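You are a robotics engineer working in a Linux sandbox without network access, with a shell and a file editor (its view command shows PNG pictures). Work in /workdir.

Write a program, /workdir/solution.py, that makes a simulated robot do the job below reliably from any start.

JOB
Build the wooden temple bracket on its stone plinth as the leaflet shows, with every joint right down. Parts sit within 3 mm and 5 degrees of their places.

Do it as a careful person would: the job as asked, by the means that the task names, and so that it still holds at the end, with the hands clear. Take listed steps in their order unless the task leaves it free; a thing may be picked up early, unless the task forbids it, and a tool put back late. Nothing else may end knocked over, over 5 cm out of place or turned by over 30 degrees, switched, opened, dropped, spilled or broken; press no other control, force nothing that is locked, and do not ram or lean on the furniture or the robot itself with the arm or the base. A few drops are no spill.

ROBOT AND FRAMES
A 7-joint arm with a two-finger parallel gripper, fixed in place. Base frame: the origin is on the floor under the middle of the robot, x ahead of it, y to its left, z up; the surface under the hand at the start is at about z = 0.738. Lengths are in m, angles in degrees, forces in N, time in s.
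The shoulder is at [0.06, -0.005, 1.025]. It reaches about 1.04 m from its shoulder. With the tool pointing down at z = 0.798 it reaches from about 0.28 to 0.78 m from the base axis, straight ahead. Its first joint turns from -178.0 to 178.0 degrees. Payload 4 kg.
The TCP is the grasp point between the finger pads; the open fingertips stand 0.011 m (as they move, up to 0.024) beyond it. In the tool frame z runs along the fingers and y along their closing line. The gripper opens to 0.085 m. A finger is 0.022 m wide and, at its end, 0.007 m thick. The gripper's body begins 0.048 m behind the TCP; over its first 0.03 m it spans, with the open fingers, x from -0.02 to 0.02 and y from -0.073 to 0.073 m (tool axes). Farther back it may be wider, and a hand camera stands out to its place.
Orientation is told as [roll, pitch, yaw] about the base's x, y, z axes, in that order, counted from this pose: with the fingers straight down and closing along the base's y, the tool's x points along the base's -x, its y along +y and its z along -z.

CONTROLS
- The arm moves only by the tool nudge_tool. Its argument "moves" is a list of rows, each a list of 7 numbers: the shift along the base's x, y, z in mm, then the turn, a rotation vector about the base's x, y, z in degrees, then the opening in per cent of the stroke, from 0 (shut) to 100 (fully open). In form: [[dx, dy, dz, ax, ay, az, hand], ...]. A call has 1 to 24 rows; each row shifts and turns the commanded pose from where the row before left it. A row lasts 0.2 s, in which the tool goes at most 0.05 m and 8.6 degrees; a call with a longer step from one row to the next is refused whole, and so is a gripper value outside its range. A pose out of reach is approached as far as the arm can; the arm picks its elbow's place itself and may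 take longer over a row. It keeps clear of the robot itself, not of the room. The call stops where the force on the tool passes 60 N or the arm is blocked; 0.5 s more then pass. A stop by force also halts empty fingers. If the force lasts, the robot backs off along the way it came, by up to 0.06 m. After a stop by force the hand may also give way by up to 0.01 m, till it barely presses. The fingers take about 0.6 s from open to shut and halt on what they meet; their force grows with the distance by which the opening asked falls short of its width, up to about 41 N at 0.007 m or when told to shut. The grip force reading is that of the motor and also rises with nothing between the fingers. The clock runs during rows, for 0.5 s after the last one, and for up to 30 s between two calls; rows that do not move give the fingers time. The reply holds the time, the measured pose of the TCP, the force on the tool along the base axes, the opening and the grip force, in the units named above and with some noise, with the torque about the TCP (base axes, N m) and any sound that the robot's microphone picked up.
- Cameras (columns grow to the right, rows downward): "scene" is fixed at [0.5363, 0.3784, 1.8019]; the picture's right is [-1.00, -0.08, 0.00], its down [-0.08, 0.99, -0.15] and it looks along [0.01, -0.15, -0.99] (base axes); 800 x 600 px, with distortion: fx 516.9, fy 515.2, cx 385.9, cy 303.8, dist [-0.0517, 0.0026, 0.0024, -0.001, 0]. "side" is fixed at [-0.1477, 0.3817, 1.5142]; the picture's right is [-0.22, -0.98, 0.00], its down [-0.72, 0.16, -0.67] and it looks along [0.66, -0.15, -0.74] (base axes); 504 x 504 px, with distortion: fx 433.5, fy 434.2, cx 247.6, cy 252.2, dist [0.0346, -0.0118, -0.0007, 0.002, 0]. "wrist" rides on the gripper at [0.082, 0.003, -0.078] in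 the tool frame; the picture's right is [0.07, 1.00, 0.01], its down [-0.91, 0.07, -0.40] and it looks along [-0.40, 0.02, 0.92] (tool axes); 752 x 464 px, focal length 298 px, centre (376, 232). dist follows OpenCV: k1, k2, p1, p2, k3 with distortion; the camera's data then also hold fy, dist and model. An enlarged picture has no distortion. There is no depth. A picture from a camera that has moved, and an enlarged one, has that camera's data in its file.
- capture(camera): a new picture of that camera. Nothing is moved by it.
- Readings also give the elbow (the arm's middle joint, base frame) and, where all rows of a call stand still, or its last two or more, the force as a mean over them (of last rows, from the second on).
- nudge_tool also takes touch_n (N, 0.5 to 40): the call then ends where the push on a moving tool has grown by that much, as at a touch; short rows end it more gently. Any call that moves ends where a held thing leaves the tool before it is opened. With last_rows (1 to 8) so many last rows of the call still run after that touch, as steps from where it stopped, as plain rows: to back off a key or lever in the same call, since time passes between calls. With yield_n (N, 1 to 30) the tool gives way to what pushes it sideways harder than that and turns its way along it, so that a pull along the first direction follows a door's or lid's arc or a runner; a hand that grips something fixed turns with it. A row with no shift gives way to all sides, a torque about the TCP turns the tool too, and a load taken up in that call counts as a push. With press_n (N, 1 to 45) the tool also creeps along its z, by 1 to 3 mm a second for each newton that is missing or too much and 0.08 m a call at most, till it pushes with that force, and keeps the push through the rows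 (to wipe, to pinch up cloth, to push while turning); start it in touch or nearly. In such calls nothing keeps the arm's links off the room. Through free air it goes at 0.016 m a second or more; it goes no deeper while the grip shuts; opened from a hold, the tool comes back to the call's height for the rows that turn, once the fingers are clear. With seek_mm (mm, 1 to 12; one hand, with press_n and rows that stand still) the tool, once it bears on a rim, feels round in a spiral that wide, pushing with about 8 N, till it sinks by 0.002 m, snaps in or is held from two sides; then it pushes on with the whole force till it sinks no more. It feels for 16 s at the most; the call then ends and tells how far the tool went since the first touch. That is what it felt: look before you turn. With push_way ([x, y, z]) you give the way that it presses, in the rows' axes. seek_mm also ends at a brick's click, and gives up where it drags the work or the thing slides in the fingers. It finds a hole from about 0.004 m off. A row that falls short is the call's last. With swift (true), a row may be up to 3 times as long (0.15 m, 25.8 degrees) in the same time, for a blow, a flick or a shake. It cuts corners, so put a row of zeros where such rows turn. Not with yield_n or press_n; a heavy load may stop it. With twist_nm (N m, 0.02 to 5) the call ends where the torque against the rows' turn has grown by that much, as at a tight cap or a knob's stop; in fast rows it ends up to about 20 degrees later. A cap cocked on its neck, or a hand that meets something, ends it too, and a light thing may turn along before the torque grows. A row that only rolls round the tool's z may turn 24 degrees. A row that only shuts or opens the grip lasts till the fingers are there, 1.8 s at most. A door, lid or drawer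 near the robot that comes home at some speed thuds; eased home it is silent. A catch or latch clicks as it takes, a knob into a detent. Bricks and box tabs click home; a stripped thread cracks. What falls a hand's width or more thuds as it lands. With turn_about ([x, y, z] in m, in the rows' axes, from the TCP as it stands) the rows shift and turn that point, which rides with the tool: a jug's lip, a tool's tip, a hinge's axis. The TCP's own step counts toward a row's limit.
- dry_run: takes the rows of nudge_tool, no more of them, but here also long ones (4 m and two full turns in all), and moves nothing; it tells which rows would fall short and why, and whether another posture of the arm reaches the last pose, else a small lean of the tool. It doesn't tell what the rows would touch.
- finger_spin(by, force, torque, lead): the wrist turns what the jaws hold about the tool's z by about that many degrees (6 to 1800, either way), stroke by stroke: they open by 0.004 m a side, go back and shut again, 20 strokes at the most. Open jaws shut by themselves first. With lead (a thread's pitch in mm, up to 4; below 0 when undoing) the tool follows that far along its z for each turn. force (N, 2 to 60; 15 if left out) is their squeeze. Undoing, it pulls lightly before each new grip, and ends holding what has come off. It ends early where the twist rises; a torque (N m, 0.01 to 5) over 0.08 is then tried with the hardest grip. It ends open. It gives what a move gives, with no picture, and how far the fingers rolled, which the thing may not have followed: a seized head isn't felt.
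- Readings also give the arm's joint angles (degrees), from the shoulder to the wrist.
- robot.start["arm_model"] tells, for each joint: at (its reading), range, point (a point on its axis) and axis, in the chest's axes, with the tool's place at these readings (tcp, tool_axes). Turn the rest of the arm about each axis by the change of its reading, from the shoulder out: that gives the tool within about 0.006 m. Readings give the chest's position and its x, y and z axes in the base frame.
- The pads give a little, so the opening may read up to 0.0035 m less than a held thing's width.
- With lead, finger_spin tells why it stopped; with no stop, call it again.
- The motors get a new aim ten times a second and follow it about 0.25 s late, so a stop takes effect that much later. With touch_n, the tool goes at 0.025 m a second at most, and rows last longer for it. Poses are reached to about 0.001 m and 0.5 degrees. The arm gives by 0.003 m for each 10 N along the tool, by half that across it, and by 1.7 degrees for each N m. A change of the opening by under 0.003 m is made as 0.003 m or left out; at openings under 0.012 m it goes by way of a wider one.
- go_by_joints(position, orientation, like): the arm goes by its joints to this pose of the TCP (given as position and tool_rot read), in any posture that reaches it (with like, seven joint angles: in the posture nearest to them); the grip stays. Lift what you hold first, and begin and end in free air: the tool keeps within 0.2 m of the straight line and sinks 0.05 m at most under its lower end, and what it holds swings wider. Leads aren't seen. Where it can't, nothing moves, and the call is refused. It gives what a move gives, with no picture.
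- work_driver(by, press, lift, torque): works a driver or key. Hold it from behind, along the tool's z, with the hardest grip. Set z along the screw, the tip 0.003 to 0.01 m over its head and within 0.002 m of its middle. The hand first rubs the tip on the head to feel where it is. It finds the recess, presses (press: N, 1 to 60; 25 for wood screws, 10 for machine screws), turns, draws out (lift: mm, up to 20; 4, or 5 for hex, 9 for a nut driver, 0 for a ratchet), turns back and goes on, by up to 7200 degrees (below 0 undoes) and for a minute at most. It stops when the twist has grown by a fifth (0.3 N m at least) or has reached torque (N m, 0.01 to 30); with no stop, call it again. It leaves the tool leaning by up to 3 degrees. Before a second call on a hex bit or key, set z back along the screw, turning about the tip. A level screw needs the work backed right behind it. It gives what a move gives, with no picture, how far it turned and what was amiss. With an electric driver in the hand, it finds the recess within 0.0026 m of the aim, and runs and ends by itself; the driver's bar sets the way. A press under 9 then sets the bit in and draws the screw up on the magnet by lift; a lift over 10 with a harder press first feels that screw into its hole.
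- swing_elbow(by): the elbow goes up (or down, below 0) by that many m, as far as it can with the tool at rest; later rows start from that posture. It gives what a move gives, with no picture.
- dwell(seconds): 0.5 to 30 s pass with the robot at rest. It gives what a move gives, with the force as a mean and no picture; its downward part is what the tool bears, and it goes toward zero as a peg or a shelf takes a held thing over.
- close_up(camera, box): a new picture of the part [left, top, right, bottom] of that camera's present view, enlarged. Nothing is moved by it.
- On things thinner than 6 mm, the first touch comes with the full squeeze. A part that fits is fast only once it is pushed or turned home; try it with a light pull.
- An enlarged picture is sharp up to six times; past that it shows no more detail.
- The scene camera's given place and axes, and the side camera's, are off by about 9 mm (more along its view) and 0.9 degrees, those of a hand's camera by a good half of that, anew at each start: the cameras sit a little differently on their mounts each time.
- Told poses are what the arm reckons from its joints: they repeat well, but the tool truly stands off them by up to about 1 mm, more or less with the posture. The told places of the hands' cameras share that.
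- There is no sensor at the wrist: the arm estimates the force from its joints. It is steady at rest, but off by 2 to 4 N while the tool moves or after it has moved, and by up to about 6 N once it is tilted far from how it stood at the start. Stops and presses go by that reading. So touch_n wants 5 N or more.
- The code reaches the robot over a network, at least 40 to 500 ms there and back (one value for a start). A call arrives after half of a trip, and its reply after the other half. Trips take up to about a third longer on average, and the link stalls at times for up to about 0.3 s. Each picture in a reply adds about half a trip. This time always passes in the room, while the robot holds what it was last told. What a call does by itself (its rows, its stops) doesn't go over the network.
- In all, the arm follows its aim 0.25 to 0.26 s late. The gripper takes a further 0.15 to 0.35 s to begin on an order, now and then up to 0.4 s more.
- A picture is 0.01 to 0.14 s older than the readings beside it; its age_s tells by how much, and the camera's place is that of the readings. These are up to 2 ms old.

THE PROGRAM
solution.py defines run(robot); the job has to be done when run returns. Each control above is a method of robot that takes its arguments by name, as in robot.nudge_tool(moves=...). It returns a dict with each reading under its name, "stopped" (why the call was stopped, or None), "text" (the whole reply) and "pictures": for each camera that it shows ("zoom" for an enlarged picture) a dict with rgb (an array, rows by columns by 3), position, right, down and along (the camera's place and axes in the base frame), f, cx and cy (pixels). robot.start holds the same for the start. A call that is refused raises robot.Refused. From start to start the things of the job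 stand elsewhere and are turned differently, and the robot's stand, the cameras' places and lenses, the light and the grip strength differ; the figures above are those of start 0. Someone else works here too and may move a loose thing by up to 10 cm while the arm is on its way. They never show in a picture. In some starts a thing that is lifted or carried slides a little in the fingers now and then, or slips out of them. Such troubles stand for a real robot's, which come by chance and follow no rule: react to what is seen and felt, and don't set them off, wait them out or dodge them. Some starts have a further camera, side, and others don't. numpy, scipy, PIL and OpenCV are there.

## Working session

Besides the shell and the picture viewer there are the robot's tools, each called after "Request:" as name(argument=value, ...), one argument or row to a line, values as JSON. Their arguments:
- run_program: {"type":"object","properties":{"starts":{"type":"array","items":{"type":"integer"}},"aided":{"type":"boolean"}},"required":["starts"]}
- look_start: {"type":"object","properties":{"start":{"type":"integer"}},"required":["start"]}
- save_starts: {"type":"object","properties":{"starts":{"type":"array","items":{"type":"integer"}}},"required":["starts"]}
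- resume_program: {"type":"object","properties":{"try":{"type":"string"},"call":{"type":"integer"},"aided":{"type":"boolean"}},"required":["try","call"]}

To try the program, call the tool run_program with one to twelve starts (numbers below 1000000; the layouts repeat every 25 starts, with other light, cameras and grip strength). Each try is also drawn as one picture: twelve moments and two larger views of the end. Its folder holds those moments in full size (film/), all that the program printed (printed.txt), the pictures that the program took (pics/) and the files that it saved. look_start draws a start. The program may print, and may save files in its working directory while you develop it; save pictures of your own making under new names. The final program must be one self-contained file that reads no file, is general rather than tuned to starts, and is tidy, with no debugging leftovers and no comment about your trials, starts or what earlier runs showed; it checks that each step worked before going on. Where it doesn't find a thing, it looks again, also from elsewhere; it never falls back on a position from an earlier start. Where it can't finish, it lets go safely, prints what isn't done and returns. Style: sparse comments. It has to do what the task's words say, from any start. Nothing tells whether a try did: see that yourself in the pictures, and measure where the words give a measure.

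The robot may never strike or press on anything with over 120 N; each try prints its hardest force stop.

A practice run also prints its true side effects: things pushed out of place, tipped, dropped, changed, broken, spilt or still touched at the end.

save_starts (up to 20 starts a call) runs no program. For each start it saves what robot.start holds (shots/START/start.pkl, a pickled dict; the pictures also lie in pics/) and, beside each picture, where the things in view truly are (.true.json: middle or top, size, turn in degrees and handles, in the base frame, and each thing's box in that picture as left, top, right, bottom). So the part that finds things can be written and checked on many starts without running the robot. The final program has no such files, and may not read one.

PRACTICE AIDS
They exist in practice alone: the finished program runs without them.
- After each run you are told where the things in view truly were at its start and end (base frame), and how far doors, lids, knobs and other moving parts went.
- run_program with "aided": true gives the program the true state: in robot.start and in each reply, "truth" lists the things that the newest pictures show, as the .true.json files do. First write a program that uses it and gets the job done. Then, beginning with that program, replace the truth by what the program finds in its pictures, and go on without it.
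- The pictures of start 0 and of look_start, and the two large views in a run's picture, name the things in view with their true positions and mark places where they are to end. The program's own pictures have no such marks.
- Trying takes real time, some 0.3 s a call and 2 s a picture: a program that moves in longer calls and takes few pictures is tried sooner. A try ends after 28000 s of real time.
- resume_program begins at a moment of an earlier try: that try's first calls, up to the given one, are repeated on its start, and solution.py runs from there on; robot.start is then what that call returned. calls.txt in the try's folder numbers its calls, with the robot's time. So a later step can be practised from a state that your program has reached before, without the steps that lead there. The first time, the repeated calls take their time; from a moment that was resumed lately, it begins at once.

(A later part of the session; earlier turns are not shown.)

```bash
cd /workdir; cat src/e_plan.py
```

```text
@functools.lru_cache(None)
def fingers(opening):
    return Solids(finger_boxes(opening))


@functools.lru_cache(None)
def envelope(kind, scale):
    return Solids([scale * SHAPES[kind].bounds])


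class Space:
    """What the hand and its load have to keep clear of."""

    def __init__(self, arm, table, points, clutter):
        self.arm, self.table = arm, table
        self.points = np.vstack([clutter, points])
        self.doubt = np.zeros(len(self.points))
        self.doubt[:len(clutter)] = np.where(clutter[:, 2] > table + 70, 18, 10)

    def passage(self, solids, pose, margin, ray):
        offsets = self.points - apply(pose, solids.middle)
        share = np.clip(offsets @ ray / (ray @ ray), 0, 1)
        near = np.linalg.norm(offsets - share[:, None] * ray, axis=1) < solids.radius + margin + self.doubt
        if not near.any():
            return 0.0
        points = apply(inverse(pose), self.points[near])
        return solids.crossings(points, -ray @ pose[:3, :3], margin + self.doubt[near, None]).max()

    def sunk(self, tool, opening, margin, load=None):
        """By how much the hand or its load is nearer to the table than the margin."""
        bodies = [(fingers(round(opening)), 0), (self.arm.housing, 3)] + [(load, 0)] * bool(load)
        return max(0, *(self.table + margin + more - apply(tool, body.corners)[:, 2].min() for body, more in bodies))

    def blocked(self, tool, opening, margin, load=None, ray=500 * Z):
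        """How far the hand must go along the ray till nothing more is in its way; 0 where all is free."""
        bodies = [(fingers(round(opening)), tool, margin), (self.arm.housing, tool, margin + 3)]
        if load is not None:
            bodies.append((envelope(load.kind, load.scale), tool @ load.pose, 1.5 * margin - 6))
        if posture := self.arm.posture(tool):
            wrist = self.arm.wrist(tool)
            bodies.append((self.arm.forearm, frame(wrist) @ turn_between(Z, posture[0] - wrist), margin))
        share = max(self.passage(*body, ray) for body in bodies)
        return max(self.sunk(tool, opening, margin), share * np.linalg.norm(ray))

    def route(self, start, goal, opening, load):
        """Poses up to the goal that pass over all that is on the way, no higher than need be."""
        shift = goal[:3, 3] - start[:3, 3]
        for swing in sorted(wrap(heading(goal[:, 1]) - heading(start[:, 1])) + span(360, 360), key=abs)[:2]:
            rest = turn_of(inverse(turn(swing * Z) @ start) @ goal)
            n = 1 + int(max(np.linalg.norm(shift) / 24, np.hypot(swing, np.linalg.norm(rest)) / 7.5))
            line = [frame(start[:3, 3] + t * shift, (turn(t * swing * Z) @ start @ turn(t * rest))[:3, :3])
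                    for t in np.linspace(0, 1, 2 * n + 1)]
            margins = np.minimum(11, 1 + 4 * (n - np.abs(span(n, 1))))
            lifts = np.zeros(len(line))
            for _ in range(6):
                poses = [self.arm.leaned(raised(pose, lift), 70) for pose, lift in zip(line, lifts)]
                if any(pose is None for pose in poses):
                    break
                if np.abs(np.diff([self.arm.posture(pose)[1] for pose in poses])).max() > 90:
                    break
                more = np.array([max(self.blocked(p, opening, m, load), self.sunk(p, opening, 3.5 * m - 3, load))
                                 for p, m in zip(poses, margins)])
                if more.max() < 1:
                    return poses[::2] + [goal]
                lifts = np.maximum(lifts, ndimage.maximum_filter1d((lifts + more + 2) * (more > 0), 5))
                lifts = np.minimum(np.maximum.accumulate(lifts), np.maximum.accumulate(lifts[::-1])[::-1])
        raise Trouble("no free way for the hand")

    def workable(self, tool, rise, lean=0):
        """The lean that the arm needs to work at a pose and to rise from it; None if it can't."""
        poses = [self.arm.leaned(tool, lean), self.arm.leaned(raised(tool, rise), 1.5 * lean)]
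        if any(pose is None or abs(self.arm.posture(pose)[1]) > 172 for pose in poses):
            return None
        return np.linalg.norm(turn_of(poses[1] @ inverse(tool)))

    def room(self, tool, width, load, ray):
        """The widest of a few gaps that the fingers can keep to a part here; None if there's no room."""
        for gap, margin in ((7, 3), (4.5, 2.5), (3, 1.5), (1.8, 0.5)):
            if not self.blocked(tool, width + 2 * gap, margin, load, ray):
                return gap
        return None


NIP = 6.0
GRIP_DEPTHS = {"column": (24,), "large cross block": (22,), "small cross block": (16,), "grooved block": (15, 11),
               "short blue arm": (10,), "short green arm": (10,), "long blue arm": (13, 9),
               "long green arm": (13, 9), "blue beam": (10, 7), "green beam": (13, 10, 7)}


class Grasp:
    def __init__(self, part, tool, width, depth, cost):
        self.part, self.hold = part, inverse(tool) @ part.pose
        self.width, self.depth, self.cost = width, depth, cost
        self.gap, self.way = None, Z

    @property
    def tool(self):
        return self.part.pose @ inverse(self.hold)

    def backed(self, distance):
        return frame(distance * self.way) @ self.tool

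    def attitudes(self):
        """Attitudes in which the part can be set down from this grasp, the most upright first."""
        now, is_bar = frame(axes=self.part.pose[:3, :3]), self.part.shape.is_bar
        closing, along = self.hold[1:3, :3]
        level = unit(np.cross(closing, Z))
        ups = [Z, -Z, level, -level] if abs(closing[2]) < 0.5 else [X, -X, Y, -Y]
        found = [turn_between(apply(now, up), Z) @ now for up in ups
                 if up @ along < -0.38 and not (is_bar and abs(up[0]) > 0.5)]
        # A bar that is only nipped can be tipped half over on its edge, and pushed the rest of the way.
        if is_bar and self.depth == NIP and abs(along[0]) < 0.1:
            found += [a for a in (found[0] @ turn(40 * X), found[0] @ turn(-40 * X)) if tilt_of(a) < tilt_of(found[0])]
        return sorted(found, key=tilt_of)


def grasps(part):
    """Ways to take a part by two of its sides, each with a cost for how far it is from the handiest."""
    axes = part.pose[:3, :3].T
    closings = [sign * axis for axis in axes for sign in (1, -1)]
    if part.kind == "column":
        level = unit(np.cross(axes[2], Z) + 1e-3 * axes[0])
        closings = [apply(turn(a * axes[2]), level) for a in range(0, 360, 30 if abs(axes[2, 2]) > 0.9 else 180)]
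    for closing in closings:
        if abs(closing[2]) > 0.6:
            continue
        down = unit(closing * closing[2] - Z)
        square = frame(part.world(part.shape.body.middle), np.c_[np.cross(closing, down), closing, down])
        length, width, height = np.ptp(apply(inverse(square), part.world(part.shape.body.corners)), axis=0)
        if width > 62:
            continue
        # Off the middle, the fingers miss an arm's notch and the camera sees a beam's end.
        offsets = {0: 0.0, -7: 3.0, 7: 3.0} if "block" in part.kind else {0: 0.0}
        if "arm" in part.kind:
            offsets = {-27: 0.0, 27: 0.4} | ({-42: 0.7, 42: 0.9, -60: 2.0, 60: 2.0} if length > 150 else {})
        elif "beam" in part.kind:
            offsets = {30: 0.0, 42: 0.4, 0: 0.8, -30: 0.6, -44: 0.8, 55: 1.2, -56: 1.4}
        depths = [depth * part.scale for depth in GRIP_DEPTHS[part.kind]]
        if tilt_of(part.pose) > 45:
            depths = [12, NIP] if part.shape.is_bar else [height / 2 + 14, height / 2 + 9, height / 2 + 4]
        for (offset, cost), pitch, (shallow, depth) in itertools.product(
                offsets.items(), (15, 0, 30, -15, 45, -30, -38, 53, 60, 66), enumerate(depths)):
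            depth = min(depth, height - 3.5)
            sine, cosine = np.sin(np.radians(abs(pitch))), np.cos(np.radians(pitch))
            pad = (offset * part.scale, 0, depth - height / 2 - 11 * sine - 6 * cosine)
            tool = square @ frame(pad) @ turn(pitch * Y) @ frame((6 - fingertip(width)) * Z)
            yield Grasp(part, tool, width, depth, cost + ((pitch - 8) / 25) ** 2 + shallow * (1 + 2 * sine))


def cheapest(candidates, judge):
    """The candidate with the least whole cost; judge gives its further cost and a result, or None."""
    best = np.inf, None, None
    for candidate in sorted(candidates, key=lambda c: c.cost):
        if candidate.cost >= best[0] - 0.25:
            break
        verdict = judge(candidate)
        if verdict and candidate.cost + verdict[0] < best[0]:
            best = candidate.cost + verdict[0], candidate, verdict[1]
    return best


class Seat:
    """A part's place over the plinth, whose plaque faces -y. It sinks in by entry, and its joints guide it for bite."""

    def __init__(self, step, kind, x, y, z, yaw, entry):
        self.step, self.kind, self.entry = step, kind, entry
        self.model = Part(kind, frame((x, y, z)) @ turn(yaw * Z), 1.0)
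        self.bite = entry / 2 if "green" in kind else entry
        self.part, self.joints, self.tries = None, {}, 0


def leaflet():
    def ring(radius, yaw):
        return [(radius * x, radius * y, yaw + 90 * abs(y)) for x, y in ((1, 0), (-1, 0), (0, 1), (0, -1))]

    middle, across = [(0, 0, 0)], [(0, 0, 90)]
    steps = [("plinth", 0, 0, middle), ("column", BOSS, 14, middle), ("large cross block", 86, 10, middle),
             ("short blue arm", 104, 12, middle), ("short green arm", 104, 24, across),
             ("small cross block", 128, 6, middle), ("grooved block", 128, 6, ring(INNER, 0)),
             ("long blue arm", 140, 8, middle), ("long green arm", 140, 24, across),
             ("grooved block", 164, 6, ring(OUTER, 90)),
             ("blue beam", 176, 8, ring(OUTER, 90)[2:]), ("green beam", 176, 20, ring(OUTER, 90)[:2])]
    seats = [Seat(number, kind, x, y, z, yaw, entry)
             for number, (kind, z, entry, places) in enumerate(steps, 1) for x, y, yaw in places]
    for lower, upper in itertools.combinations(seats, 2):
        skin = upper.model.world(upper.model.shape.skin)
        touching = skin[lower.model.shape.distance(lower.model.local(skin)) < 0.05]
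        if len(touching) > 3:
            upper.joints[lower] = np.array([touching.min(0), touching.max(0)])
    return seats
```

```bash
cd /workdir; cat src/f_site.py
```

```text
class Site:
    """What is known of the table, the loose parts and the tower."""

    def __init__(self, arm):
        self.arm, self.seats = arm, leaflet()
        self.loose, self.held, self.clutter = [], None, np.zeros((0, 3))
        self.table, self.scale, self.area = 738.0, 1.0, None
        self.hints, self.shunned, self.refuted, self.palette = [], [], [], None
        self.doubt, self.rearranged, self.searching = False, True, False
        scene = arm.first["scene"]
        self.bearing = heading(scene.ground(scene.centre, self.table) - arm.shoulder)
        self.table_points = fan(np.r_[arm.shoulder[:2], self.table], self.bearing + span(26, 2), range(440, 700, 15))

    @property
    def plinth(self):
        return self.seats[0].part

    @property
    def tower(self):
        return [seat.part for seat in self.seats if seat.part]

    @property
    def parts(self):
        return self.tower + self.loose

    def missing(self):
        needed = collections.Counter(seat.kind for seat in self.seats if not seat.part)
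        return needed - collections.Counter(part.kind for part in self.loose + [self.held] if part)

    def nominal(self, seat):
        pose = seat.model.pose
        return Part(seat.kind, self.plinth.pose @ frame(self.scale * pose[:3, 3], pose[:3, :3]), self.scale)

    def target(self, seat):
        """Where a part must go to meet the parts below as they really sit, as square as their play allows."""
        part = self.nominal(seat)
        points = self.plinth.world([patch.mean(0) for patch in seat.joints.values()])
        motions = [lower.part.pose @ inverse(self.nominal(lower).pose) for lower in seat.joints]
        shifts = np.array([apply(motion, point) - point for motion, point in zip(motions, points)])
        levers = (points - points.mean(0)) * (1, 1, 0)
        if np.abs(levers).max() > 20:
            yaw = np.degrees(np.cross(levers, shifts)[:, 2].sum() / (levers ** 2).sum())
            play = 0.0 if "beam" in seat.kind else 0.3
        else:
            yaw, play = np.mean([turn_of(motion)[2] for motion in motions]), 2.0
        yaw -= np.clip(yaw, -play, play)
        return part.at(frame(shifts.mean(0)) @ about(points.mean(0), turn(yaw * Z)) @ part.pose)

    def space(self, without=None, also=()):
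        clutter = self.clutter
        if self.searching:
            clutter = np.vstack([clutter] + [part.world(part.shape.skin[::8]) + 30 * Z for part in self.tower])
        points = [part.world(part.shape.skin) for part in self.parts + list(also) if part is not without]
        points = np.vstack([np.zeros((0, 3))] + points)
        if without:
            points = points[envelope(without.kind, 1.0).distance(without.local(points)) > 0]
        return Space(self.arm, self.table, points, clutter)

    def buried(self, part):
        """Whether another part lies on this one or close over it."""
        points = np.vstack([other.world(other.shape.skin) for other in self.parts if other is not part])
        points = points[np.linalg.norm(points - part.centre, axis=1) < part.radius + 16]
        return part.shape.crossings(part.local(points), -16 * part.pose[2, :3], -1.5).any()

    def is_aloft(self, part):
        return part.centre[2] > self.table + 75

    def is_ready(self, part):
        return tilt_of(part.pose) < 3 and part.pose[2, 3] < self.table + 3

    def overhead(self, tool):
        """A pose high over the table, on the tool's side, with the wrist in the middle of its range."""
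        azimuth = self.bearing + np.clip(heading(tool[:3, 3] - self.arm.shoulder) - self.bearing, -50, 50)
        return pointing(fan(np.r_[self.arm.shoulder[:2], self.table + 330], [azimuth], [450])[0], azimuth + 180, 20)

    def travel(self, goal, opening=None):
        arm, space = self.arm, self.space()
        if arm.strained:
            self.unwind(self.overhead(arm.aim))
        widest = arm.opening if opening is None else max(arm.opening, opening)
        try:
            poses = space.route(arm.aim, goal, widest, self.held)
        except Trouble:
            DEBUG and DEBUG('via')
            stops = [arm.aim, self.overhead(arm.aim), self.overhead(goal), goal]
            poses = [pose for a, b in zip(stops, stops[1:]) for pose in space.route(a, b, widest, self.held)]
        opens = opening is not None and opening > arm.opening + 1
        if opens and not arm.follow([poses.pop(0)]) or not arm.follow(poses, opening, rest=2):
            raise Trouble("the hand was stopped on its way")
        if arm.sags():
            arm.raise_elbow()

    def lookout(self, azimuth):
        """A pose high over the table's near side from which the hand's camera looks across it."""
        azimuth += self.bearing
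        out = apply(turn(azimuth * Z), X)
        place = np.r_[self.arm.shoulder[:2], self.table + 300] + 450 * out
        return about(place, turn(30 * np.cross(out, Z))) @ pointing(place, azimuth - 90, 12)

    def unwind(self, goal):
        """Brings the arm from any posture to a high pose; it goes by its joints only when well clear of all."""
        arm = self.arm
        for _ in range(5):
            if arm.strained:
                arm.follow([arm.aim @ turn(np.sign(arm.joints[6]) * 10 * Z)])
                arm.raise_elbow()
            above = self.overhead(arm.aim)[:3, 3]
            if arm.pose[2, 3] > above[2] - (10 if self.held else 75):
                return arm.jump(goal)
            high = arm.leaned(frame(above) @ turn_between(arm.aim[:3, 2], -Z) @ frame(axes=arm.aim[:3, :3]), 45)
            arm.follow(self.space().route(arm.aim, high, arm.opening, self.held))
        raise Trouble("the arm is at the end of a joint")

    def vantage(self, target, side, distance, slant):
        """A free pose from which the hand's camera sees the target from that side, or None."""
        eye = target + distance * apply(turn(side * Z) @ turn(slant * Y), Z)
        space = self.space()
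        for twist, off in itertools.product((0, 25, -25, 180, 90, -90), (20, 33, 8)):
            tool = turn((side + 180) * Z) @ DOWN @ turn(-slant * Y) @ turn(twist * Z) @ turn(off * Y)
            tool = frame(eye - apply(tool, self.arm.camera[:3, 3])) @ tool
            if space.workable(tool, 0) is not None and not space.blocked(tool, STROKE, 18):
                return tool
        return None

    def view_from(self, target, side, distance, slant):
        tool = self.vantage(target, side, distance, slant)
        if tool is None:
            return []
        self.travel(tool, STROKE)
        return [self.arm.picture("wrist")]

    def survey(self):
        arm, sweep = self.arm, []
        self.seats[0].part, self.loose = None, []
        self.unwind(self.lookout(-50))
        for azimuth in range(-50, 51, 10):
            arm.follow([self.lookout(azimuth)], STROKE, rest=2)
            sweep.append(arm.picture("wrist"))
        self.seats[0].part = find_plinth(sweep, self.table_points)
        if not self.plinth:
            raise Trouble("the plinth is not to be seen")
        self.clutter = find_clutter(sweep, self.table)
        views = sweep + self.circle_plinth()
        self.calibrate_on_plinth(views)
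        self.clutter = find_clutter(sweep, self.table)
        self.aim_fixed_cameras()
        self.look_round()
        self.calibrate_on_parts(views)
        self.find_front(views)
        self.clear_clutter(self.parts)
        area = Delaunay([part.centre[:2] for part in self.parts])
        for part in [part for part in self.loose if part.quality < 0.5]:
            self.lose(part)
        self.palette, self.area = Palette(views, self.parts, self.table_points), area
        self.find_missing()

    def clear_clutter(self, parts):
        for part in parts:
            self.clutter = self.clutter[(np.abs(part.local(self.clutter)) > part.shape.high + (14, 14, 45)).any(1)]
        self.clutter = crowded(self.clutter)

    def circle_plinth(self):
        centre, views = self.plinth.centre, []
        back = heading(self.arm.shoulder - centre)
        for side, distance, slant in ((-25, 290, 15), (-45, 220, 35), (-100, 230, 30), (-150, 300, 0),
                                      (-190, 220, 15), (-250, 230, 30), (-290, 300, 20), (-325, 220, 35)):
            views += self.view_from(centre, back + side, distance, slant)
        return views

    def sight_plinth(self, view, reach):
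        found = plinths_in(view, grey_of(view, self.table_points), self.plinth.pose[:3, 3], reach)
        return max(found, key=lambda part: part.quality, default=None)

    def calibrate_on_plinth(self, views):
        plinth, used = self.plinth, []
        for view in views:
            if seen := self.sight_plinth(view, 45):
                view.drift = plinth.centre - view.eye - (seen.centre - view.eye) * plinth.scale / seen.scale
                used.append(view)
        freedoms = [loose(plinth, 15, 3, 15), ScaleFreedom([plinth], 0.05),
                    MountFreedom(self.arm.mounts["wrist"], [5, 5, 7, 0.6, 0.6, 0.6])]
        fit(used, [plinth], freedoms + [DriftFreedom([view], 0.3) for view in used], rounds=(2.5, 1.5, 0.8, 0.4))
        DEBUG and DEBUG('plinth', len(used), plinth.quality, np.abs([view.drift for view in used]).max())
        if len(used) < 6 or views[-1] not in used or np.abs([view.drift for view in used]).max() > 3:
            raise Trouble("the views of the plinth don't agree")
        self.table, self.scale = plinth.pose[2, 3], plinth.scale

    def aim_fixed_cameras(self):
        self.travel(self.lookout(-45))
        view = self.arm.picture("scene")
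        if seen := self.sight_plinth(view, 80):
            aim_camera(view, seen.at(nearest(alike(seen), self.plinth.pose)).bounds, self.plinth.bounds)

    def calibrate_on_parts(self, views):
        seen = {part: part.centre for part in self.parts}
        for part in self.loose:
            settle(views, part, self.parts, 9)
        parts = [self.plinth] + [part for part in self.loose if part.quality > 0.55]
        freedoms = [Freedom(self.parts, np.eye(4), [0, 0, 3, 0, 0, 0]), ScaleFreedom(self.loose, 0.02),
                    ScaleFreedom([self.plinth], 0.02), MountFreedom(self.arm.mounts["wrist"], [3, 3, 3, 0.4, 0.4, 0.4])]
        freedoms += [loose(part, 3, 3) for part in parts] + [DriftFreedom([view], 0.15) for view in views]
        fit(views, parts, freedoms, self.parts, rounds=(1.2, 0.6, 0.4))
        self.table, self.scale = self.plinth.pose[2, 3], parts[-1].scale * 1.0025
        for part in self.parts:
            part.scale = self.scale
        aim_camera(self.arm.first["scene"], np.array([seen[p] for p in parts]), np.array([p.centre for p in parts]))
        DEBUG and DEBUG('calibrated', self.table, self.scale, np.sort([p.quality for p in self.loose]), self.missing())

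    def find_front(self, views):
        """Turns the plinth's frame so that the plaque faces its -y."""
        plinth = self.plinth
        for side, slant in [(None, 0)] + list(itertools.product(range(4), (40, 30))):
            if side is not None:
                views = self.view_from(plinth.centre, heading(plinth.pose[:, 0]) + 90 * side - 90, 260, slant)
            shares = np.nan_to_num(plaque_shares(plinth, views, self.table_points, self.loose))
            DEBUG and DEBUG('plaque', shares)
            if shares.max() > 0.6:
                plinth.pose = plinth.pose @ turn(90 * shares.argmax() * Z)
                return
        raise Trouble("the plinth's plaque is not to be seen")

    def lose(self, part):
        self.loose.remove(part)
        self.hints.append(part.centre)

    def views_of(self, centre, radius):
        """Three pictures of a place, from sides that lie far apart and have it in sight."""
        back, options, chosen, views = heading(self.arm.shoulder - centre) + 11 * len(self.refuted) % 30, [], [], []
        marks = centre + box(span(radius / 3, radius / 6), span(radius / 3, radius / 6), [0])
        for side, slant in itertools.product(range(-180, 180, 30), (15, 33, 48)):
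            for extra in (0, 60, 130):
                if (tool := self.vantage(centre, back + side, 165 + 0.7 * radius + extra, slant)) is not None:
                    view = self.arm.preview("wrist", tool)
                    merit = view.shows(marks, self.tower).mean() - extra / 500 - abs(slant - 33) / 70
                    options.append((merit, unit(view.eye - centre), side, tool))
                    break
        for _ in range(min(3, len(options))):
            chosen.append(max(options, key=lambda o: o[0] + 1.5 * min([0.8] + [np.linalg.norm(o[1] - c[1]) for c in chosen])))
        for *_, tool in sorted(chosen, key=lambda option: option[2]):
            with contextlib.suppress(Trouble):
                self.travel(tool, STROKE)
                views.append(self.arm.look(fan(centre, range(0, 360, 30), [radius])))
        return views

    def check_loose(self, views, centre, radius):
        for part in [part for part in self.loose if np.linalg.norm(part.centre - centre) < radius]:
            twin = part.at(part.pose)
            settle(views, twin, [p for p in self.parts if p is not part], 4)
            if twin.evidence > 30 and twin.quality < (0.62 if part.shape.is_bar else 0.52):
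                DEBUG and DEBUG('gone', part.kind, twin.quality, twin.evidence)
                self.lose(part)
            elif twin.evidence > 30 and mismatch(twin, part) > 2:
                part.pose = twin.pose

    def refit(self, part, views):
        twin = part.at(part.pose)
        fit(views, [twin], [loose(twin, 2, 2, 2, 2)], [p for p in self.parts if p is not part])
        DEBUG and DEBUG('sits', part.kind, twin.quality, twin.evidence, twin.centre - part.centre, (twin.bounds - part.bounds)[:, 2].max())
        return twin

    def sits(self, part, views, least=0.6):
        """Whether a part of the tower is there and right down."""
        twin = self.refit(part, views)
        lifts = (twin.bounds - part.bounds)[:, 2]
        return twin.evidence < 20 or twin.quality > least and lifts.mean() < 2 and lifts.max() < 3.5

    def fit_tower(self, views, twins, freedoms, others, rounds=(1.0, 0.4)):
        """Fits stand-ins for the parts in some seats, each free within the play of its joints."""
        ties = [Tie(twins[upper], twins[lower], upper.model.local(patch), lower.model.local(patch))
                for upper in twins for lower, patch in upper.joints.items() if lower in twins]
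        plays = [loose(twin, 1, 1.5) for seat, twin in twins.items() if seat.joints]
        fit(views, list(twins.values()), freedoms + plays, others, rounds, ties)

    def follow_plinth(self, views):
        """Finds the plinth, and what stands on it, again if it has been pushed or moved."""
        def tried(motion):
            twins = {seat: seat.part.at(motion @ seat.part.pose) for seat in self.seats if seat.part}
            whole = Freedom(twins.values(), frame(twins[base].centre), [3, 3, 0, 0, 0, 2])
            return search(views, whole, [12, 12, 0, 0, 0, 6], 2.5), twins, whole

        base = self.seats[0]
        score, twins, whole = tried(np.eye(4))
        if score < 0.25:
            motions = [frame(shift) @ about(self.plinth.centre, turn(yaw * Z))
                       for shift in box(span(96, 24), span(96, 24), [0]) for yaw in span(36, 12)]
            _, twins, whole = max(map(tried, motions), key=lambda result: result[0])
        drifts = [DriftFreedom([view], 0.5) for view in views]
        self.fit_tower(views, twins, [whole] + drifts, self.loose, (2, 1, 0.4))
        DEBUG and DEBUG('  fitted', score, twins[base].centre - self.plinth.centre, [v.drift for v in views], [p.quality for p in whole.parts], view=views, parts=whole.parts)
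        moved = mismatch(twins[base], self.plinth) > 2.5
        if not moved or twins[base].quality > 0.45:
            back = (self.plinth.centre - twins[base].centre) * (not moved)
            for seat, twin in list(twins.items())[0 if moved else 1:]:
                seat.part.pose = frame(back) @ twin.pose
            for drift in drifts:
                drift.advance(back)

    def check_tower(self):
        """Strikes those parts off the tower, from the top down, that no longer sit in their places."""
        top = max(part.bounds[:, 2].max() for part in self.tower)
        views = self.views_of(np.r_[self.plinth.centre[:2], 0.2 * self.table + 0.8 * top], 145)
        self.follow_plinth(views)
        self.doubt = False
        for seat in self.seats[:0:-1]:
            above = [upper for upper in self.seats if upper.part and seat in upper.joints]
            if not seat.part or self.buried(seat.part) and seat.kind != "blue beam":
                continue
            # A part that is unaccounted for may hide some of this one.
            if not self.sits(seat.part, views, 0.33 if self.missing() else 0.6 if seat.part.shape.is_bar else 0.5):
                for other in above + [seat]:
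                    self.unseat(other, views)
        return views

    def unseat(self, seat, views):
        """Takes a part off the list of those seated; it counts as a loose one if it lies near its place."""
        part, seat.part = seat.part, None
        self.hints.append(part.centre)
        reach = [7, 4, 7, 10, 9, 3] if part.shape.is_bar else [4, 4, 7, 12, 12, 8]
        search(views, Freedom([part], frame(part.centre, part.pose[:3, :3]), [1] * 6), reach, 2.0, self.parts)
        twin = self.refit(part, views)
        DEBUG and DEBUG('TROUBLE', 'unseat', seat.kind, twin.quality)
        if twin.quality > 0.7:
            self.loose.append(twin)

    def wanted(self, colour):
        return [kind for kind in self.missing() if SHAPES[kind].colour == colour]

    def strays(self, views, colour, centre, radius):
        """Lumps that could be a missing part of this colour, the likeliest first."""
        def refusals(lump):
            return sum(np.linalg.norm(lump.mean(0) - place) < 25 for place in self.refuted)

        def oddness(lump):
            size = np.linalg.norm(lump.std(0)) * 3 ** 0.5
            misfit = min(abs(np.log(size / SHAPES[kind].radius)) for kind in self.wanted(colour))
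            on_clutter = np.median(cKDTree(self.clutter).query(lump)[0]) < 15
            return np.linalg.norm(lump.mean(0) - centre) + 150 * (misfit + on_clutter + refusals(lump))

        found = self.wanted(colour) and lumps(views, self.palette, colour, centre, radius, self.table, self.parts)
        return sorted((lump for lump in found if refusals(lump) < 3), key=oddness)

    def take_in(self, part):
        """Adds a part to the loose ones, laid square on the table where it very nearly is so."""
        up = part.pose[:3, np.abs(part.pose[2, :3]).argmax()]
        attitude = turn_between(up * np.sign(up[2]), Z) @ frame(axes=part.pose[:3, :3])
        square = laid(part.kind, self.scale, attitude, np.r_[part.centre[:2], self.table])
        for seat in self.seats:
            if not seat.part and seat.kind == part.kind and all(lower.part for lower in seat.joints):
                if mismatch(part, self.target(seat)) < 2:
                    seat.part = self.target(seat)
                    return
        self.rearranged = True
        self.loose.append(square if mismatch(part, square) < 1.8 else part)
        if len(self.tower) == 1:
            self.clear_clutter([part])
        DEBUG and DEBUG('FOUND', part.kind, part.centre, part.quality, tilt_of(part.pose), mismatch(part, square))

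    def examine(self, point):
        """Looks round a place for the parts that are missing."""
        centre = np.r_[point[:2], self.table + 40]
        views = self.views_of(centre, 200)
        self.check_loose(views, centre, 220)
        if np.linalg.norm(centre - self.plinth.centre) < 220:
            views += self.check_tower()
        for colour in HUES:
            for lump in self.strays(views, colour, centre, 220)[:3]:
                if self.wanted(colour):
                    radius = max(SHAPES[kind].radius for kind in self.wanted(colour)) + 30
                    self.examine_closely(colour, lump.mean(0), radius)

    def examine_closely(self, colour, centre, radius):
        views = self.views_of(centre, radius)
        while found := self.strays(views, colour, centre, radius + 10):
            kinds = self.wanted(colour)
            part = recognise(views, self.palette.grey, found[0], kinds, self.scale, self.table, self.parts)
            if not part:
                break
            self.take_in(part)
        if self.wanted(colour):
            self.refuted.append(centre)

    def find_missing(self):
        visited, self.searching = [], True
        for wide in (False, True):
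            if wide and self.missing():
                self.hints = self.look_round()[:4] + [self.plinth.centre]
            while self.hints and self.missing():
                point = self.hints.pop(0)
                if all(np.linalg.norm((point - other)[:2]) > 45 for other in visited):
                    DEBUG and DEBUG('examine', point, list(self.missing()))
                    visited.append(point)
                    self.examine(point)
        self.hints, self.searching = [], False

    def look_round(self):
        """Looks from above, with the arm to either side; gives places where missing parts may be, the likeliest first."""
        side = np.copysign(45, heading(self.arm.pose[:3, 3] - self.arm.shoulder) - self.bearing)
        first, places = self.plan(self.arm.first["scene"]), []
        for azimuth in (side, -side):
            self.travel(self.lookout(azimuth), STROKE)
            plan = self.look_from_above()
            for colour in filter(self.wanted, HUES):
                for patch in plan.patches(colour):
                    place, old = plan.place(patch.mean(0)), first.masks[colour][tuple(patch.T[::-1])].mean()
                    places.append((np.linalg.norm(place - self.plinth.centre) + 500 * old, place))
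            if not self.missing():
                break
        return [place for _, place in sorted(places, key=lambda p: p[0]) if 380 < np.hypot(*place[:2]) < 1050]

    def plan(self, view):
        return Plan(view, grey_of(view, self.table_points), self.plinth.pose[:3, 3] + 14 * Z, 620, self.parts, self.clutter)

    def look_from_above(self):
        whole, tiles = self.arm.picture("scene"), {}
        size = whole.size // 4

        def close_views(points):
            pixels = whole.project(points)
            low, high = np.clip([(pixels.min(0) - 4) // size, (pixels.max(0) + 4) // size], 0, 3)
            cells = list(itertools.product(*(range(int(a), int(b) + 1) for a, b in zip(low, high))))
            for cell in cells:
                if cell not in tiles:
                    tiles[cell] = self.arm.picture("scene", np.r_[size * cell, size * cell + size])
            return [tiles[cell] for cell in cells]

        plan = self.plan(whole)
        if self.area is None:
            found = identify(plan, close_views, self.missing(), self.scale, self.table, self.parts)
            for part in sorted(found, key=lambda p: -p.quality):
                if part.kind in self.missing():
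                    DEBUG and DEBUG('found', part.kind, part.centre, part.quality)
                    self.loose.append(part)
        return plan
```

```bash
cd /workdir; cat src/g_build.py src/z_run.py
```

```text
HOVER, DRAW = 24.0, 130.0
PATIENCE = 28


def sweep(tool):
    """The shift by which a hand that has tipped a bar on its edge pushes it over."""
    return -24 * unit(tool[:3, 2] * (1, 1, 0)) * (abs(tool[2, 1]) > 0.4)


class Builder(Site):
    def placing(self, space, held, width, seat, margin, like=None):
        """The least cost of seating a part that is held so, and the part's pose for it."""
        options, poses = [], alike(self.nominal(seat))
        for pose in poses if like is None else [nearest(poses, like)]:
            tool = pose @ inverse(held)
            lean = space.workable(tool, seat.entry + 4, 8) if tool[2, 2] < -0.65 else None
            if lean is not None and not space.blocked(tool := self.arm.leaned(tool, 8), width + 7, margin):
                options.append((0.6 * lean + (abs(self.arm.posture(tool)[1]) / 300) ** 2, pose))
        return min(options, key=lambda option: option[0], default=None)

    def picking(self, space, grasp):
        """The further cost of taking a part so, or None if the hand can't. From under the eaves it draws it out."""
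        tool, load = grasp.tool, grasp.part.at(grasp.hold)
        if space.sunk(tool, grasp.width + 4, 0.5) or space.workable(tool, grasp.depth + HOVER) is None:
            return None
        cost = 3 * sum(np.abs(apply(tool - other, box([0], (0, 50), (0, -50)))).max() < 20 for other in self.shunned)
        grasp.way, grasp.gap = Z, space.room(tool, grasp.width, load, 500 * Z)
        if grasp.gap:
            return cost + 8 / grasp.gap ** 2
        grasp.way = -tool[:3, 2]
        out = grasp.backed(DRAW)
        if grasp.way[2] > 0.97 or space.workable(out, 30) is None or space.blocked(out, grasp.width + 14, 3, load):
            return None
        grasp.gap = space.room(tool, grasp.width, load, DRAW * grasp.way)
        return grasp.gap and cost + 3 + 8 / grasp.gap ** 2

    def plan_direct(self, part, seat, instead=None, also=()):
        space, later = self.space(instead or part), self.space(instead or part, also)

        def judge(grasp):
            cost = self.in_sight(grasp) and self.picking(later, grasp)
            placing = cost and self.placing(space, grasp.hold, grasp.width, seat, 1.2)
            return placing and (cost + placing[0], placing[1])

        return cheapest([grasp for grasp in grasps(part) if grasp.hold[2, 2] < -0.65], judge)

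    def in_sight(self, grasp):
        """Whether the camera sees an end, peg or notch of a bar that is held so, even after a slide."""
        shape, view = grasp.part.shape, self.arm.preview("wrist", np.eye(4))
        marks = shape.points[shape.sharp & (np.abs(shape.ways[:, 1]) > 0.9) & (shape.points[:, 2] > shape.body.high[2] - 1)]
        marks = grasp.part.at(grasp.hold).world(marks)
        return not shape.is_bar or ((marks[:, 0] > 12) & view.shows(marks + 12 * X)).any()

    def free_spots(self, space, grasp, attitude):
        """Places on the table where a part can be set down from this grasp, the nearest first."""
        kind, centre, opening = grasp.part.kind, self.plinth.pose[:3, 3], grasp.width + 4
        if space.sunk(laid(kind, self.scale, attitude, centre).pose @ inverse(grasp.hold), opening, 1.5):
            return
        spots = centre + box(span(400, 20), span(400, 20), [0])
        away, out = np.linalg.norm(spots - centre, axis=1), np.linalg.norm((spots - self.arm.shoulder)[:, :2], axis=1)
        room = cKDTree(space.points[:, :2]).query(spots[:, :2])[0]
        costs = np.linalg.norm(spots - grasp.part.centre, axis=1) + 0.3 * away + 0.7 * np.abs(out - 560)
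        costs -= 5 * np.minimum(room, grasp.part.radius + 40)
        good = (self.area.find_simplex(spots[:, :2]) >= 0) & (away > 170) & (out < 740) & (room > 24)
        for spot in spots[good][np.argsort(costs[good])][:60]:
            for yaw in sorted(span(165, 15), key=abs):
                part = laid(kind, self.scale, turn(yaw * Z) @ attitude, spot)
                tool = part.pose @ inverse(grasp.hold)
                poses = [tool, frame(sweep(tool)) @ tool] if sweep(tool).any() else [tool]
                if (all(space.workable(pose, 40) is not None for pose in poses)
                        and not space.passage(envelope(kind, self.scale), part.pose, 14, 500 * Z)
                        and not any(space.blocked(raised(pose, 4), opening, 5) for pose in poses)):
                    yield part

    def plan_staging(self, part, also=()):
        """A grasp and a place on the table where the part lies more upright, or can be taken better."""
        space = self.space(part)
        seat = next(seat for seat in self.seats if seat.kind == part.kind and not seat.part)

        def rights(grasp):
            there = laid(part.kind, self.scale, grasp.attitudes()[0], self.plinth.pose[:3, 3])
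            return (tilt_of(there.pose) < tilt_of(grasp.part.pose) - 20 and self.picking(space, grasp)
                    and not space.sunk(there.pose @ inverse(grasp.hold), grasp.width + 4, 1.5))

        def handy(there):
            if self.is_ready(there):
                return self.plan_direct(there, seat, part, also)[1]
            return abs(wrap(tilt_of(there.pose), 90)) > 20 or any(map(rights, grasps(there)))

        def judge(grasp):
            if cost := self.picking(space, grasp):
                for attitude in grasp.attitudes()[:1 if self.is_ready(part) else None]:
                    for there in filter(handy, itertools.islice(self.free_spots(space, grasp, attitude), 0, 60, 5)):
                        return cost + (tilt_of(attitude) - tilt_of(grasp.attitudes()[0])) / 4, there
            return None

        options = [grasp for grasp in grasps(part) if grasp.attitudes()]
        for grasp in options:
            grasp.cost += tilt_of(grasp.attitudes()[0]) / 4
        return cheapest(options, judge)

    def locate(self, part):
        """Looks closely at a loose part."""
        view = self.arm.look(part.bounds, border=22)
        twin, others = part.at(part.pose), [p for p in self.parts if p is not part]
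        search([view], loose(twin, 1, 1), [7, 7, 0, 0, 0, 3 if part.shape.is_bar else 10], 1.2, others)
        fit([view], [twin], [loose(twin, 3, 5, 0.5, 0.1)], others)
        DEBUG and DEBUG('locate', part.kind, twin.centre - part.centre, twin.quality, view=view, parts=[twin])
        if twin.quality < 0.7:
            raise Trouble(f"the {part.kind} is not where it was")
        part.pose = twin.pose

    def see_held(self, view, others=()):
        """Measures how the part sits in the fingers."""
        tool, held = self.arm.pose, self.held
        if self.arm.opening < 4:
            raise Trouble(f"the {held.kind} has slipped out")
        pads = tool @ frame((fingertip(self.arm.opening) - 7) * Z)
        spin = 4 if held.kind == "column" else 0
        trials = []
        for reach, pitch in ((1.5, 0), (9, 0), (9, -9), (9, 9), (12, -20), (12, 20)):
            part = held.at(pads @ turn(pitch * Y) @ inverse(pads) @ tool @ held.pose)
            search([view], Freedom([part], pads, [1] * 6), [reach, 1, reach, 0, min(reach, 6), 0], reach / 9 + 0.6, others)
            fit([view], [part], [Freedom([part], pads, [1, 0.5, 1, 0.15, 1, 0.25]),
                                 Freedom([part], part.pose, [0, 0, 0, 0, 0, spin])], others)
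            trials.append(part)
            if part.quality > 0.8:
                break
        part = max(trials, key=lambda p: p.quality + 0.05 * (p is trials[0]))
        DEBUG and DEBUG('held', (inverse(tool) @ part.pose)[:3, 3] - held.pose[:3, 3], turn_of(inverse(tool) @ part.pose @ inverse(held.pose)), [p.quality for p in trials], view=view if len(trials) > 1 else None, parts=[part])
        if part.quality < 0.55:
            raise Trouble(f"the {held.kind} does not sit right in the fingers")
        held.pose = inverse(tool) @ part.pose
        return part

    def pick(self, grasp):
        arm, part = self.arm, grasp.part
        hover = grasp.depth + HOVER
        clear = DRAW if grasp.way[2] < 1 else hover
        self.travel(grasp.backed(clear), grasp.width + 2 * grasp.gap)
        try:
            if clear > hover:
                arm.home_in(grasp.backed(hover), 2, pace=15)
            self.locate(part)
            arm.home_in(grasp.backed(grasp.depth + 8), 0.8)
            if not arm.follow([grasp.tool], pace=4, touch_n=9):
                raise Trouble(f"the fingers met something at the {part.kind}")
            arm.grip(0)
            DEBUG and DEBUG('gripped', arm.opening, grasp.width, arm.force)
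            if not -4.5 < arm.opening - grasp.width < 2:
                arm.grip(max(arm.opening, grasp.width) + 2 * grasp.gap)
                raise Trouble(f"the fingers missed the {part.kind}")
        except Trouble:
            self.lose(part)
            self.shunned.append(grasp.tool)
            arm.follow([grasp.backed(clear)], pace=15)
            raise
        self.loose.remove(part)
        self.held, self.width = part.at(grasp.hold), arm.opening
        if not arm.follow([grasp.backed(14 if self.is_ready(part) and clear == hover else clear)], pace=7):
            raise Trouble(f"the {part.kind} did not come up")

    def rise(self, height, pace):
        poses = [self.arm.leaned(raised(self.arm.aim, z), 25) for z in np.linspace(0, height, 6)[1:]]
        self.arm.follow([pose for pose in poses if pose is not None], pace=pace, rest=1)

    def set_down(self, there):
        arm, tool = self.arm, there.pose @ inverse(self.held.pose)
        self.travel(raised(tool, 22))
        with contextlib.suppress(Trouble):
            self.see_held(arm.look(self.held.at(arm.pose @ self.held.pose).bounds), self.parts)
        tool, space = there.pose @ inverse(self.held.pose), self.space()
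        if arm.opening < 4 or space.workable(tool, 22) is None or space.blocked(tool, self.width + 4, -1):
            raise Trouble(f"the {there.kind} has slid in the fingers")
        arm.home_in(raised(tool, 14), 1.5)
        arm.follow([tool], pace=2, rest=1, touch_n=7)
        arm.grip(arm.opening + (4 if sweep(tool).any() else 10))
        self.held = None
        if sweep(tool).any():
            arm.follow([frame(sweep(tool)) @ arm.aim], pace=2, touch_n=9)
        self.rise(35, 10)
        self.loose.append(there)
        if not self.is_ready(there):
            self.lose(there)

    def match_tower(self, view, seats, others):
        """The woodwork as a picture shows it; empty unless it, and the parts in these seats, are in place."""
        twins = {seat: seat.part.at(seat.part.pose) for seat in self.seats[len(self.tower) > 1:] if seat.part}
        others = [*others, *self.loose] + [self.plinth] * (len(self.tower) > 1)
        group, axis = list(twins.values()), frame(self.plinth.centre)
        search([view], Freedom(group, axis, [1] * 6), [2.8, 2.8, 0, 0, 0, 0], 0.7, others)
        self.fit_tower([view], twins, [Freedom(group, axis, [0.7, 0.7, 0, 0, 0, 0.05])], others)
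        DEBUG and DEBUG('tower', group[-1].centre - self.tower[-1].centre, np.average([p.quality for p in group], weights=[p.evidence + 1e-6 for p in group]), [twins[s].quality for s in seats if s in twins], view=view, parts=group + others)
        amiss = any(twins[s].quality < 0.45 and twins[s].evidence > 25 for s in seats if s in twins)
        return {} if amiss or sum(p.evidence * (0.6 - p.quality) for p in group) > 8 else twins

    def see_tower(self, view, seats, others=()):
        twins = self.match_tower(view, seats, others)
        for seat, twin in twins.items():
            seat.part.pose = twin.pose
        return bool(twins)

    def sight(self, seat):
        """Sees the held part and its seat in one picture; gives the part and the picture."""
        part = self.held.at(self.arm.pose @ self.held.pose)
        view = self.arm.look(np.vstack([part.bounds, self.nominal(seat).bounds]), border=8 if part.shape.is_bar else 22)
        part = self.see_held(view, self.tower)
        DEBUG and DEBUG('  sight', (lambda T: (T[:3, 3], turn_of(T)))(inverse(nearest(alike(self.target(seat)), part.pose)) @ part.pose), 'F', self.arm.force)
        return part, view

    def goal(self, seat, like=None):
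        """The target, turned that way round which suits the present hold, or else most like the given pose."""
        placing = self.placing(self.space(), self.held.pose, self.width, seat, 0.0, like)
        if not placing:
            raise Trouble(f"the {seat.kind} can't be seated as it is held")
        return self.held.at(nearest(alike(self.target(seat)), placing[1]))

    def over(self, pose, height):
        tool = self.arm.leaned(raised(pose @ inverse(self.held.pose), height), 15, pose[:3, 3] + height * Z)
        if tool is None:
            raise Trouble("the seat is out of reach")
        return tool

    def approach(self, seat):
        """Comes over the seat; a broad part stays a little back, so that the camera sees the tenon."""
        goal, space = self.goal(seat), self.space()
        tool = self.over(goal.pose, seat.entry * self.scale + 16)
        back = frame(-(goal.shape.high[0] + 8) * unit(tool[:3, 0] * (1, 1, 0))) @ tool
        if seat.step <= 3 and space.workable(back, 0) is not None and not space.blocked(back, self.width, 3, self.held):
            tool = back
        self.travel(tool)
        part, view = self.sight(seat)
        if not self.see_tower(view, seat.joints, [part]):
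            self.doubt = True
            raise Trouble("the tower is not as it was")

    def eased(self, seat, goal):
        """The goal, brought a little towards square, so that the joints below come to the middle of their play."""
        nominal, along = self.nominal(seat), 0.4
        if seat.kind == "green beam":
            shifts = [below.part.centre - self.nominal(below).centre for below in self.seats if below.step == 10]
            nominal, along = nominal.at(frame(np.mean(shifts, axis=0)) @ nominal.pose), 2.5
        step = inverse(goal) @ nearest(alike(nominal), goal)
        limits = np.array([along, 0.4, 0])
        return goal @ frame(np.clip(step[:3, 3], -limits, limits)) @ turn(np.clip(turn_of(step)[2], -0.5, 0.5) * Z)

    def lower(self, seat, offset):
        """One try at the joint, that far off its middle; tells whether the part went right down."""
        arm, entry, bite = self.arm, seat.entry * self.scale, seat.bite * self.scale
        for _ in range(3):
            goal, before = self.goal(seat, arm.pose @ self.held.pose), self.held.bounds
            start = goal.pose @ frame(np.r_[offset, 0])
            arm.follow([self.over(start, entry + 8)], pace=15)
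            arm.home_in(self.over(start, entry + 3), 0.6)
            self.sight(seat)
            if np.abs(apply(arm.pose, self.held.bounds) - apply(arm.pose, before)).max(0) @ (1, 1, 0.4) < 1:
                break
        # The part circles a little while the chamfers meet.
        poses = [self.over(start, bite + 1)]
        for k, share in enumerate(np.linspace(0.08, 1, 15)):
            sway = fan(np.zeros(3), [90 * k], [0.9 * min(1, 5 * share, 3 - 3 * share)])[0]
            poses.append(self.over(start @ frame(sway), bite + 0.5 - 4.5 * share))
        end = self.eased(seat, goal.pose)
        arm.follow(poses + [self.over(end, 1), self.over(end, 0)], pace=3,
                   touch_n=8 if seat.model.pose[:2, 3].any() else 14, rest=1)
        part, view = self.sight(seat)
        return part.centre[2] - goal.centre[2] < 2.5 and self.match_tower(view, seat.joints, [part])

    def insert(self, seat):
        arm = self.arm
        for _ in range(3):
            self.approach(seat)
            seat.tries += 1
            if self.lower(seat, fan(np.zeros(3), [135 * seat.tries], [0.8 * (seat.tries > 2)])[0, :2]):
                break
            DEBUG and DEBUG('TROUBLE', 'retry', seat.kind)
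            self.rise(seat.entry + 8, 4)
        else:
            self.doubt = True
            raise Trouble(f"the {seat.kind} does not go down")
        part, target = self.held.at(arm.pose @ self.held.pose), self.target(seat).pose
        arm.grip(arm.opening + 7)
        yaw = heading(nearest(alike(part), target)[:, 0])
        self.held, seat.part = None, part.at(frame(target[:3, 3]) @ turn(yaw * Z))
        self.rise(32, 10)
        self.check_seat(seat)

    def check_seat(self, seat):
        part = seat.part
        view = self.arm.look(part.bounds, border=8 if part.shape.is_bar else 25)
        if not (self.see_tower(view, [seat, *seat.joints]) and self.sits(part, [view])):
            self.doubt = True
            raise Trouble(f"the {seat.kind} does not sit right")
        DEBUG and DEBUG('SEATED', seat.kind, self.nominal(seat).local(part.pose[:3, 3]), turn_of(inverse(self.nominal(seat).pose) @ part.pose)[2])
        # One of a green beam's laps is behind the hand, so it takes a look from all round.
        self.doubt = seat.kind == "green beam"

    def candidates(self, kind):
        return sorted((part for part in self.loose if part.kind == kind),
                      key=lambda part: np.linalg.norm((part.centre - self.plinth.centre)[:2]))

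    def make_room(self):
        """Moves a part aside that the growing tower would shut in; tells whether there was one."""
        later = [seat for seat in self.seats if not seat.part]
        for k, seat in list(enumerate(later))[1:]:
            also = [self.nominal(other) for other in later[:k]]
            for part in self.candidates(seat.kind)[sum(p.kind == seat.kind for p in also):][:1]:
                space = self.space(part, also)
                if not any(self.picking(space, grasp) and grasp.way[2] == 1 for grasp in grasps(part)):
                    DEBUG and DEBUG('=== make room', part.kind)
                    if self.stage(part, also):
                        return True
        self.rearranged = False
        return False

    def stage(self, part, also=()):
        _, grasp, there = self.plan_staging(part, also)
        DEBUG and DEBUG('=== staging', part.kind, part.centre, tilt_of(part.pose), grasp and (there.centre, tilt_of(there.pose), grasp.gap, grasp.depth, 180 - tilt_of(grasp.tool), grasp.way))
        if grasp:
            self.doubt = self.is_aloft(part)
            self.pick(grasp)
            self.set_down(there)
        return bool(grasp)

    def plan_drag(self, part):
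        space = self.space(part)
        spots = part.world(part.shape.spots[0][1])
        top = np.r_[part.centre[:2], spots[np.linalg.norm((spots - part.centre)[:, :2], axis=1) < 16, 2].max()]
        inward = heading(self.arm.shoulder - top)
        tools = [pointing(top, inward + yaw, pitch) @ frame((11 * (pitch > 0), 0, -fingertip(0)))
                 for pitch in (0, 20, 40, 55) for yaw in sorted(span(150, 30), key=abs)]
        tools = [tool for tool in tools if space.workable(tool, 30) is not None and not space.blocked(tool, 0, 1)]
        for length, way in itertools.product((35, 70, 120), sorted(span(165, 15), key=abs)):
            shift = fan(np.zeros(3), [inward + way], [length])[0]
            there = part.at(frame(shift) @ part.pose)
            if abs(way) > 45 and self.area.find_simplex(there.centre[:2]) < 0:
                continue
            if space.passage(envelope(part.kind, part.scale), part.pose, -2, shift):
                continue
            for tool in tools:
                if space.workable(frame(shift) @ tool, 30) is not None and not space.blocked(tool, 0, 1, ray=shift):
                    if any(self.picking(space, grasp) for grasp in grasps(there)):
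                        return tool, shift
                    break
        return None

    def drag(self, part):
        """Draws a part that can't be gripped into the open, with the shut fingers on its top."""
        arm, plan = self.arm, self.plan_drag(part)
        DEBUG and DEBUG('=== drag', part.kind, part.centre, plan and (180 - tilt_of(plan[0]), plan[1]))
        if plan:
            tool, shift = plan
            self.travel(raised(tool, 25), 0)
            arm.follow([raised(tool, -6)], pace=3, touch_n=7)
            arm.follow([frame(shift) @ arm.aim], pace=5, press_n=8, push_way=[0, 0, -1])
            arm.aim = arm.pose
            self.rise(30, 10)
            self.lose(part)
        return bool(plan)

    def handle(self, part, seat):
        """Seats a part, or else brings it a step nearer to that; tells whether there was a way."""
        if self.buried(part):
            return False
        grasp = part.kind == seat.kind and not self.is_aloft(part) and self.plan_direct(part, seat)[1]
        if not grasp:
            return self.stage(part)
        DEBUG and DEBUG('=== plan', seat.kind, part.centre, (grasp.gap, grasp.depth, 180 - tilt_of(grasp.hold), grasp.hold[:3, 3]))
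        self.pick(grasp)
        self.insert(seat)
        return True

    def work_towards(self, seat):
        wanted = self.candidates(seat.kind)
        fallen = sorted((part for part in self.loose if not self.is_ready(part)), key=lambda part: -part.centre[2])
        neighbours = (other for part in wanted for other in self.loose if gap_between(part, other) < 16)
        if not (any(self.handle(part, seat) for part in fallen)
                or self.rearranged and self.make_room()
                or any(self.handle(part, seat) for part in wanted if part not in fallen)
                or any(self.stage(other) for other in neighbours if other not in wanted + fallen)
                or any(self.drag(part) for part in wanted + fallen if not self.is_aloft(part))):
            for part in wanted:
                self.lose(part)
            self.hints.append(self.plinth.centre)
            raise Trouble(f"no {seat.kind} can be {'got at' if wanted else 'found'}")

    def put_aside(self):
        grasp = Grasp(self.held.at(self.arm.pose @ self.held.pose), self.arm.pose, self.width, 0, 0)
        for attitude in grasp.attitudes():
            for there in self.free_spots(self.space(), grasp, attitude):
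                return self.set_down(there)
        raise Trouble(f"there is no room to put the {self.held.kind} down")

    def free_hand(self):
        if self.held:
            self.arm.follow([], rest=4)
            DEBUG and DEBUG('opening', self.arm.opening, self.width, self.arm.pose[:3, 3])
            if self.arm.opening > 4:
                return self.put_aside()
            self.hints.append(apply(self.arm.pose, self.held.centre))
            self.held = None

    def recover(self):
        self.free_hand()
        if self.doubt:
            self.check_tower()
        if self.hints or self.searching:
            self.find_missing()

    def withdraw(self):
        arm = self.arm
        for _ in range(2):
                self.free_hand()
        if self.held:
            arm.follow([raised(arm.aim, self.table - arm.aim[2, 3])], pace=5, touch_n=7)
            arm.grip(arm.opening + 10)
            self.held = None
            self.rise(60, 10)
            self.travel(self.lookout(45), STROKE)

    def build(self):
        tallest, stalled, reason = 0, 0, None
        while stalled < PATIENCE:
            DEBUG and DEBUG('state', self)
            seat = next((seat for seat in self.seats if not seat.part), None)
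            try:
                if self.area is None:
                    self.survey()
                elif self.held or self.doubt or self.hints or self.searching:
                    self.recover()
                elif seat:
                    self.work_towards(seat)
                else:
                    break
            except Exception as trouble:
                DEBUG and DEBUG('TROUBLE', trouble if isinstance(trouble, Trouble) else 'CRASH ' + repr(trouble) + traceback.format_exc())
                reason = trouble
            stalled = 0 if len(self.tower) > tallest else stalled + 1
            tallest = max(tallest, len(self.tower))
        DEBUG and DEBUG('INSPECT', np.array([np.linalg.norm(s.part.centre - self.nominal(s).centre) for s in self.seats if s.part]))
        self.withdraw()
        DEBUG and DEBUG('END', sum(not seat.part for seat in self.seats))
        if left := [f"{seat.kind} (step {seat.step})" for seat in self.seats if not seat.part]:
            print(f"Not done: {', '.join(left)}. The last trouble: {reason}.")


def run(robot):
    Builder(Arm(robot)).build()
```

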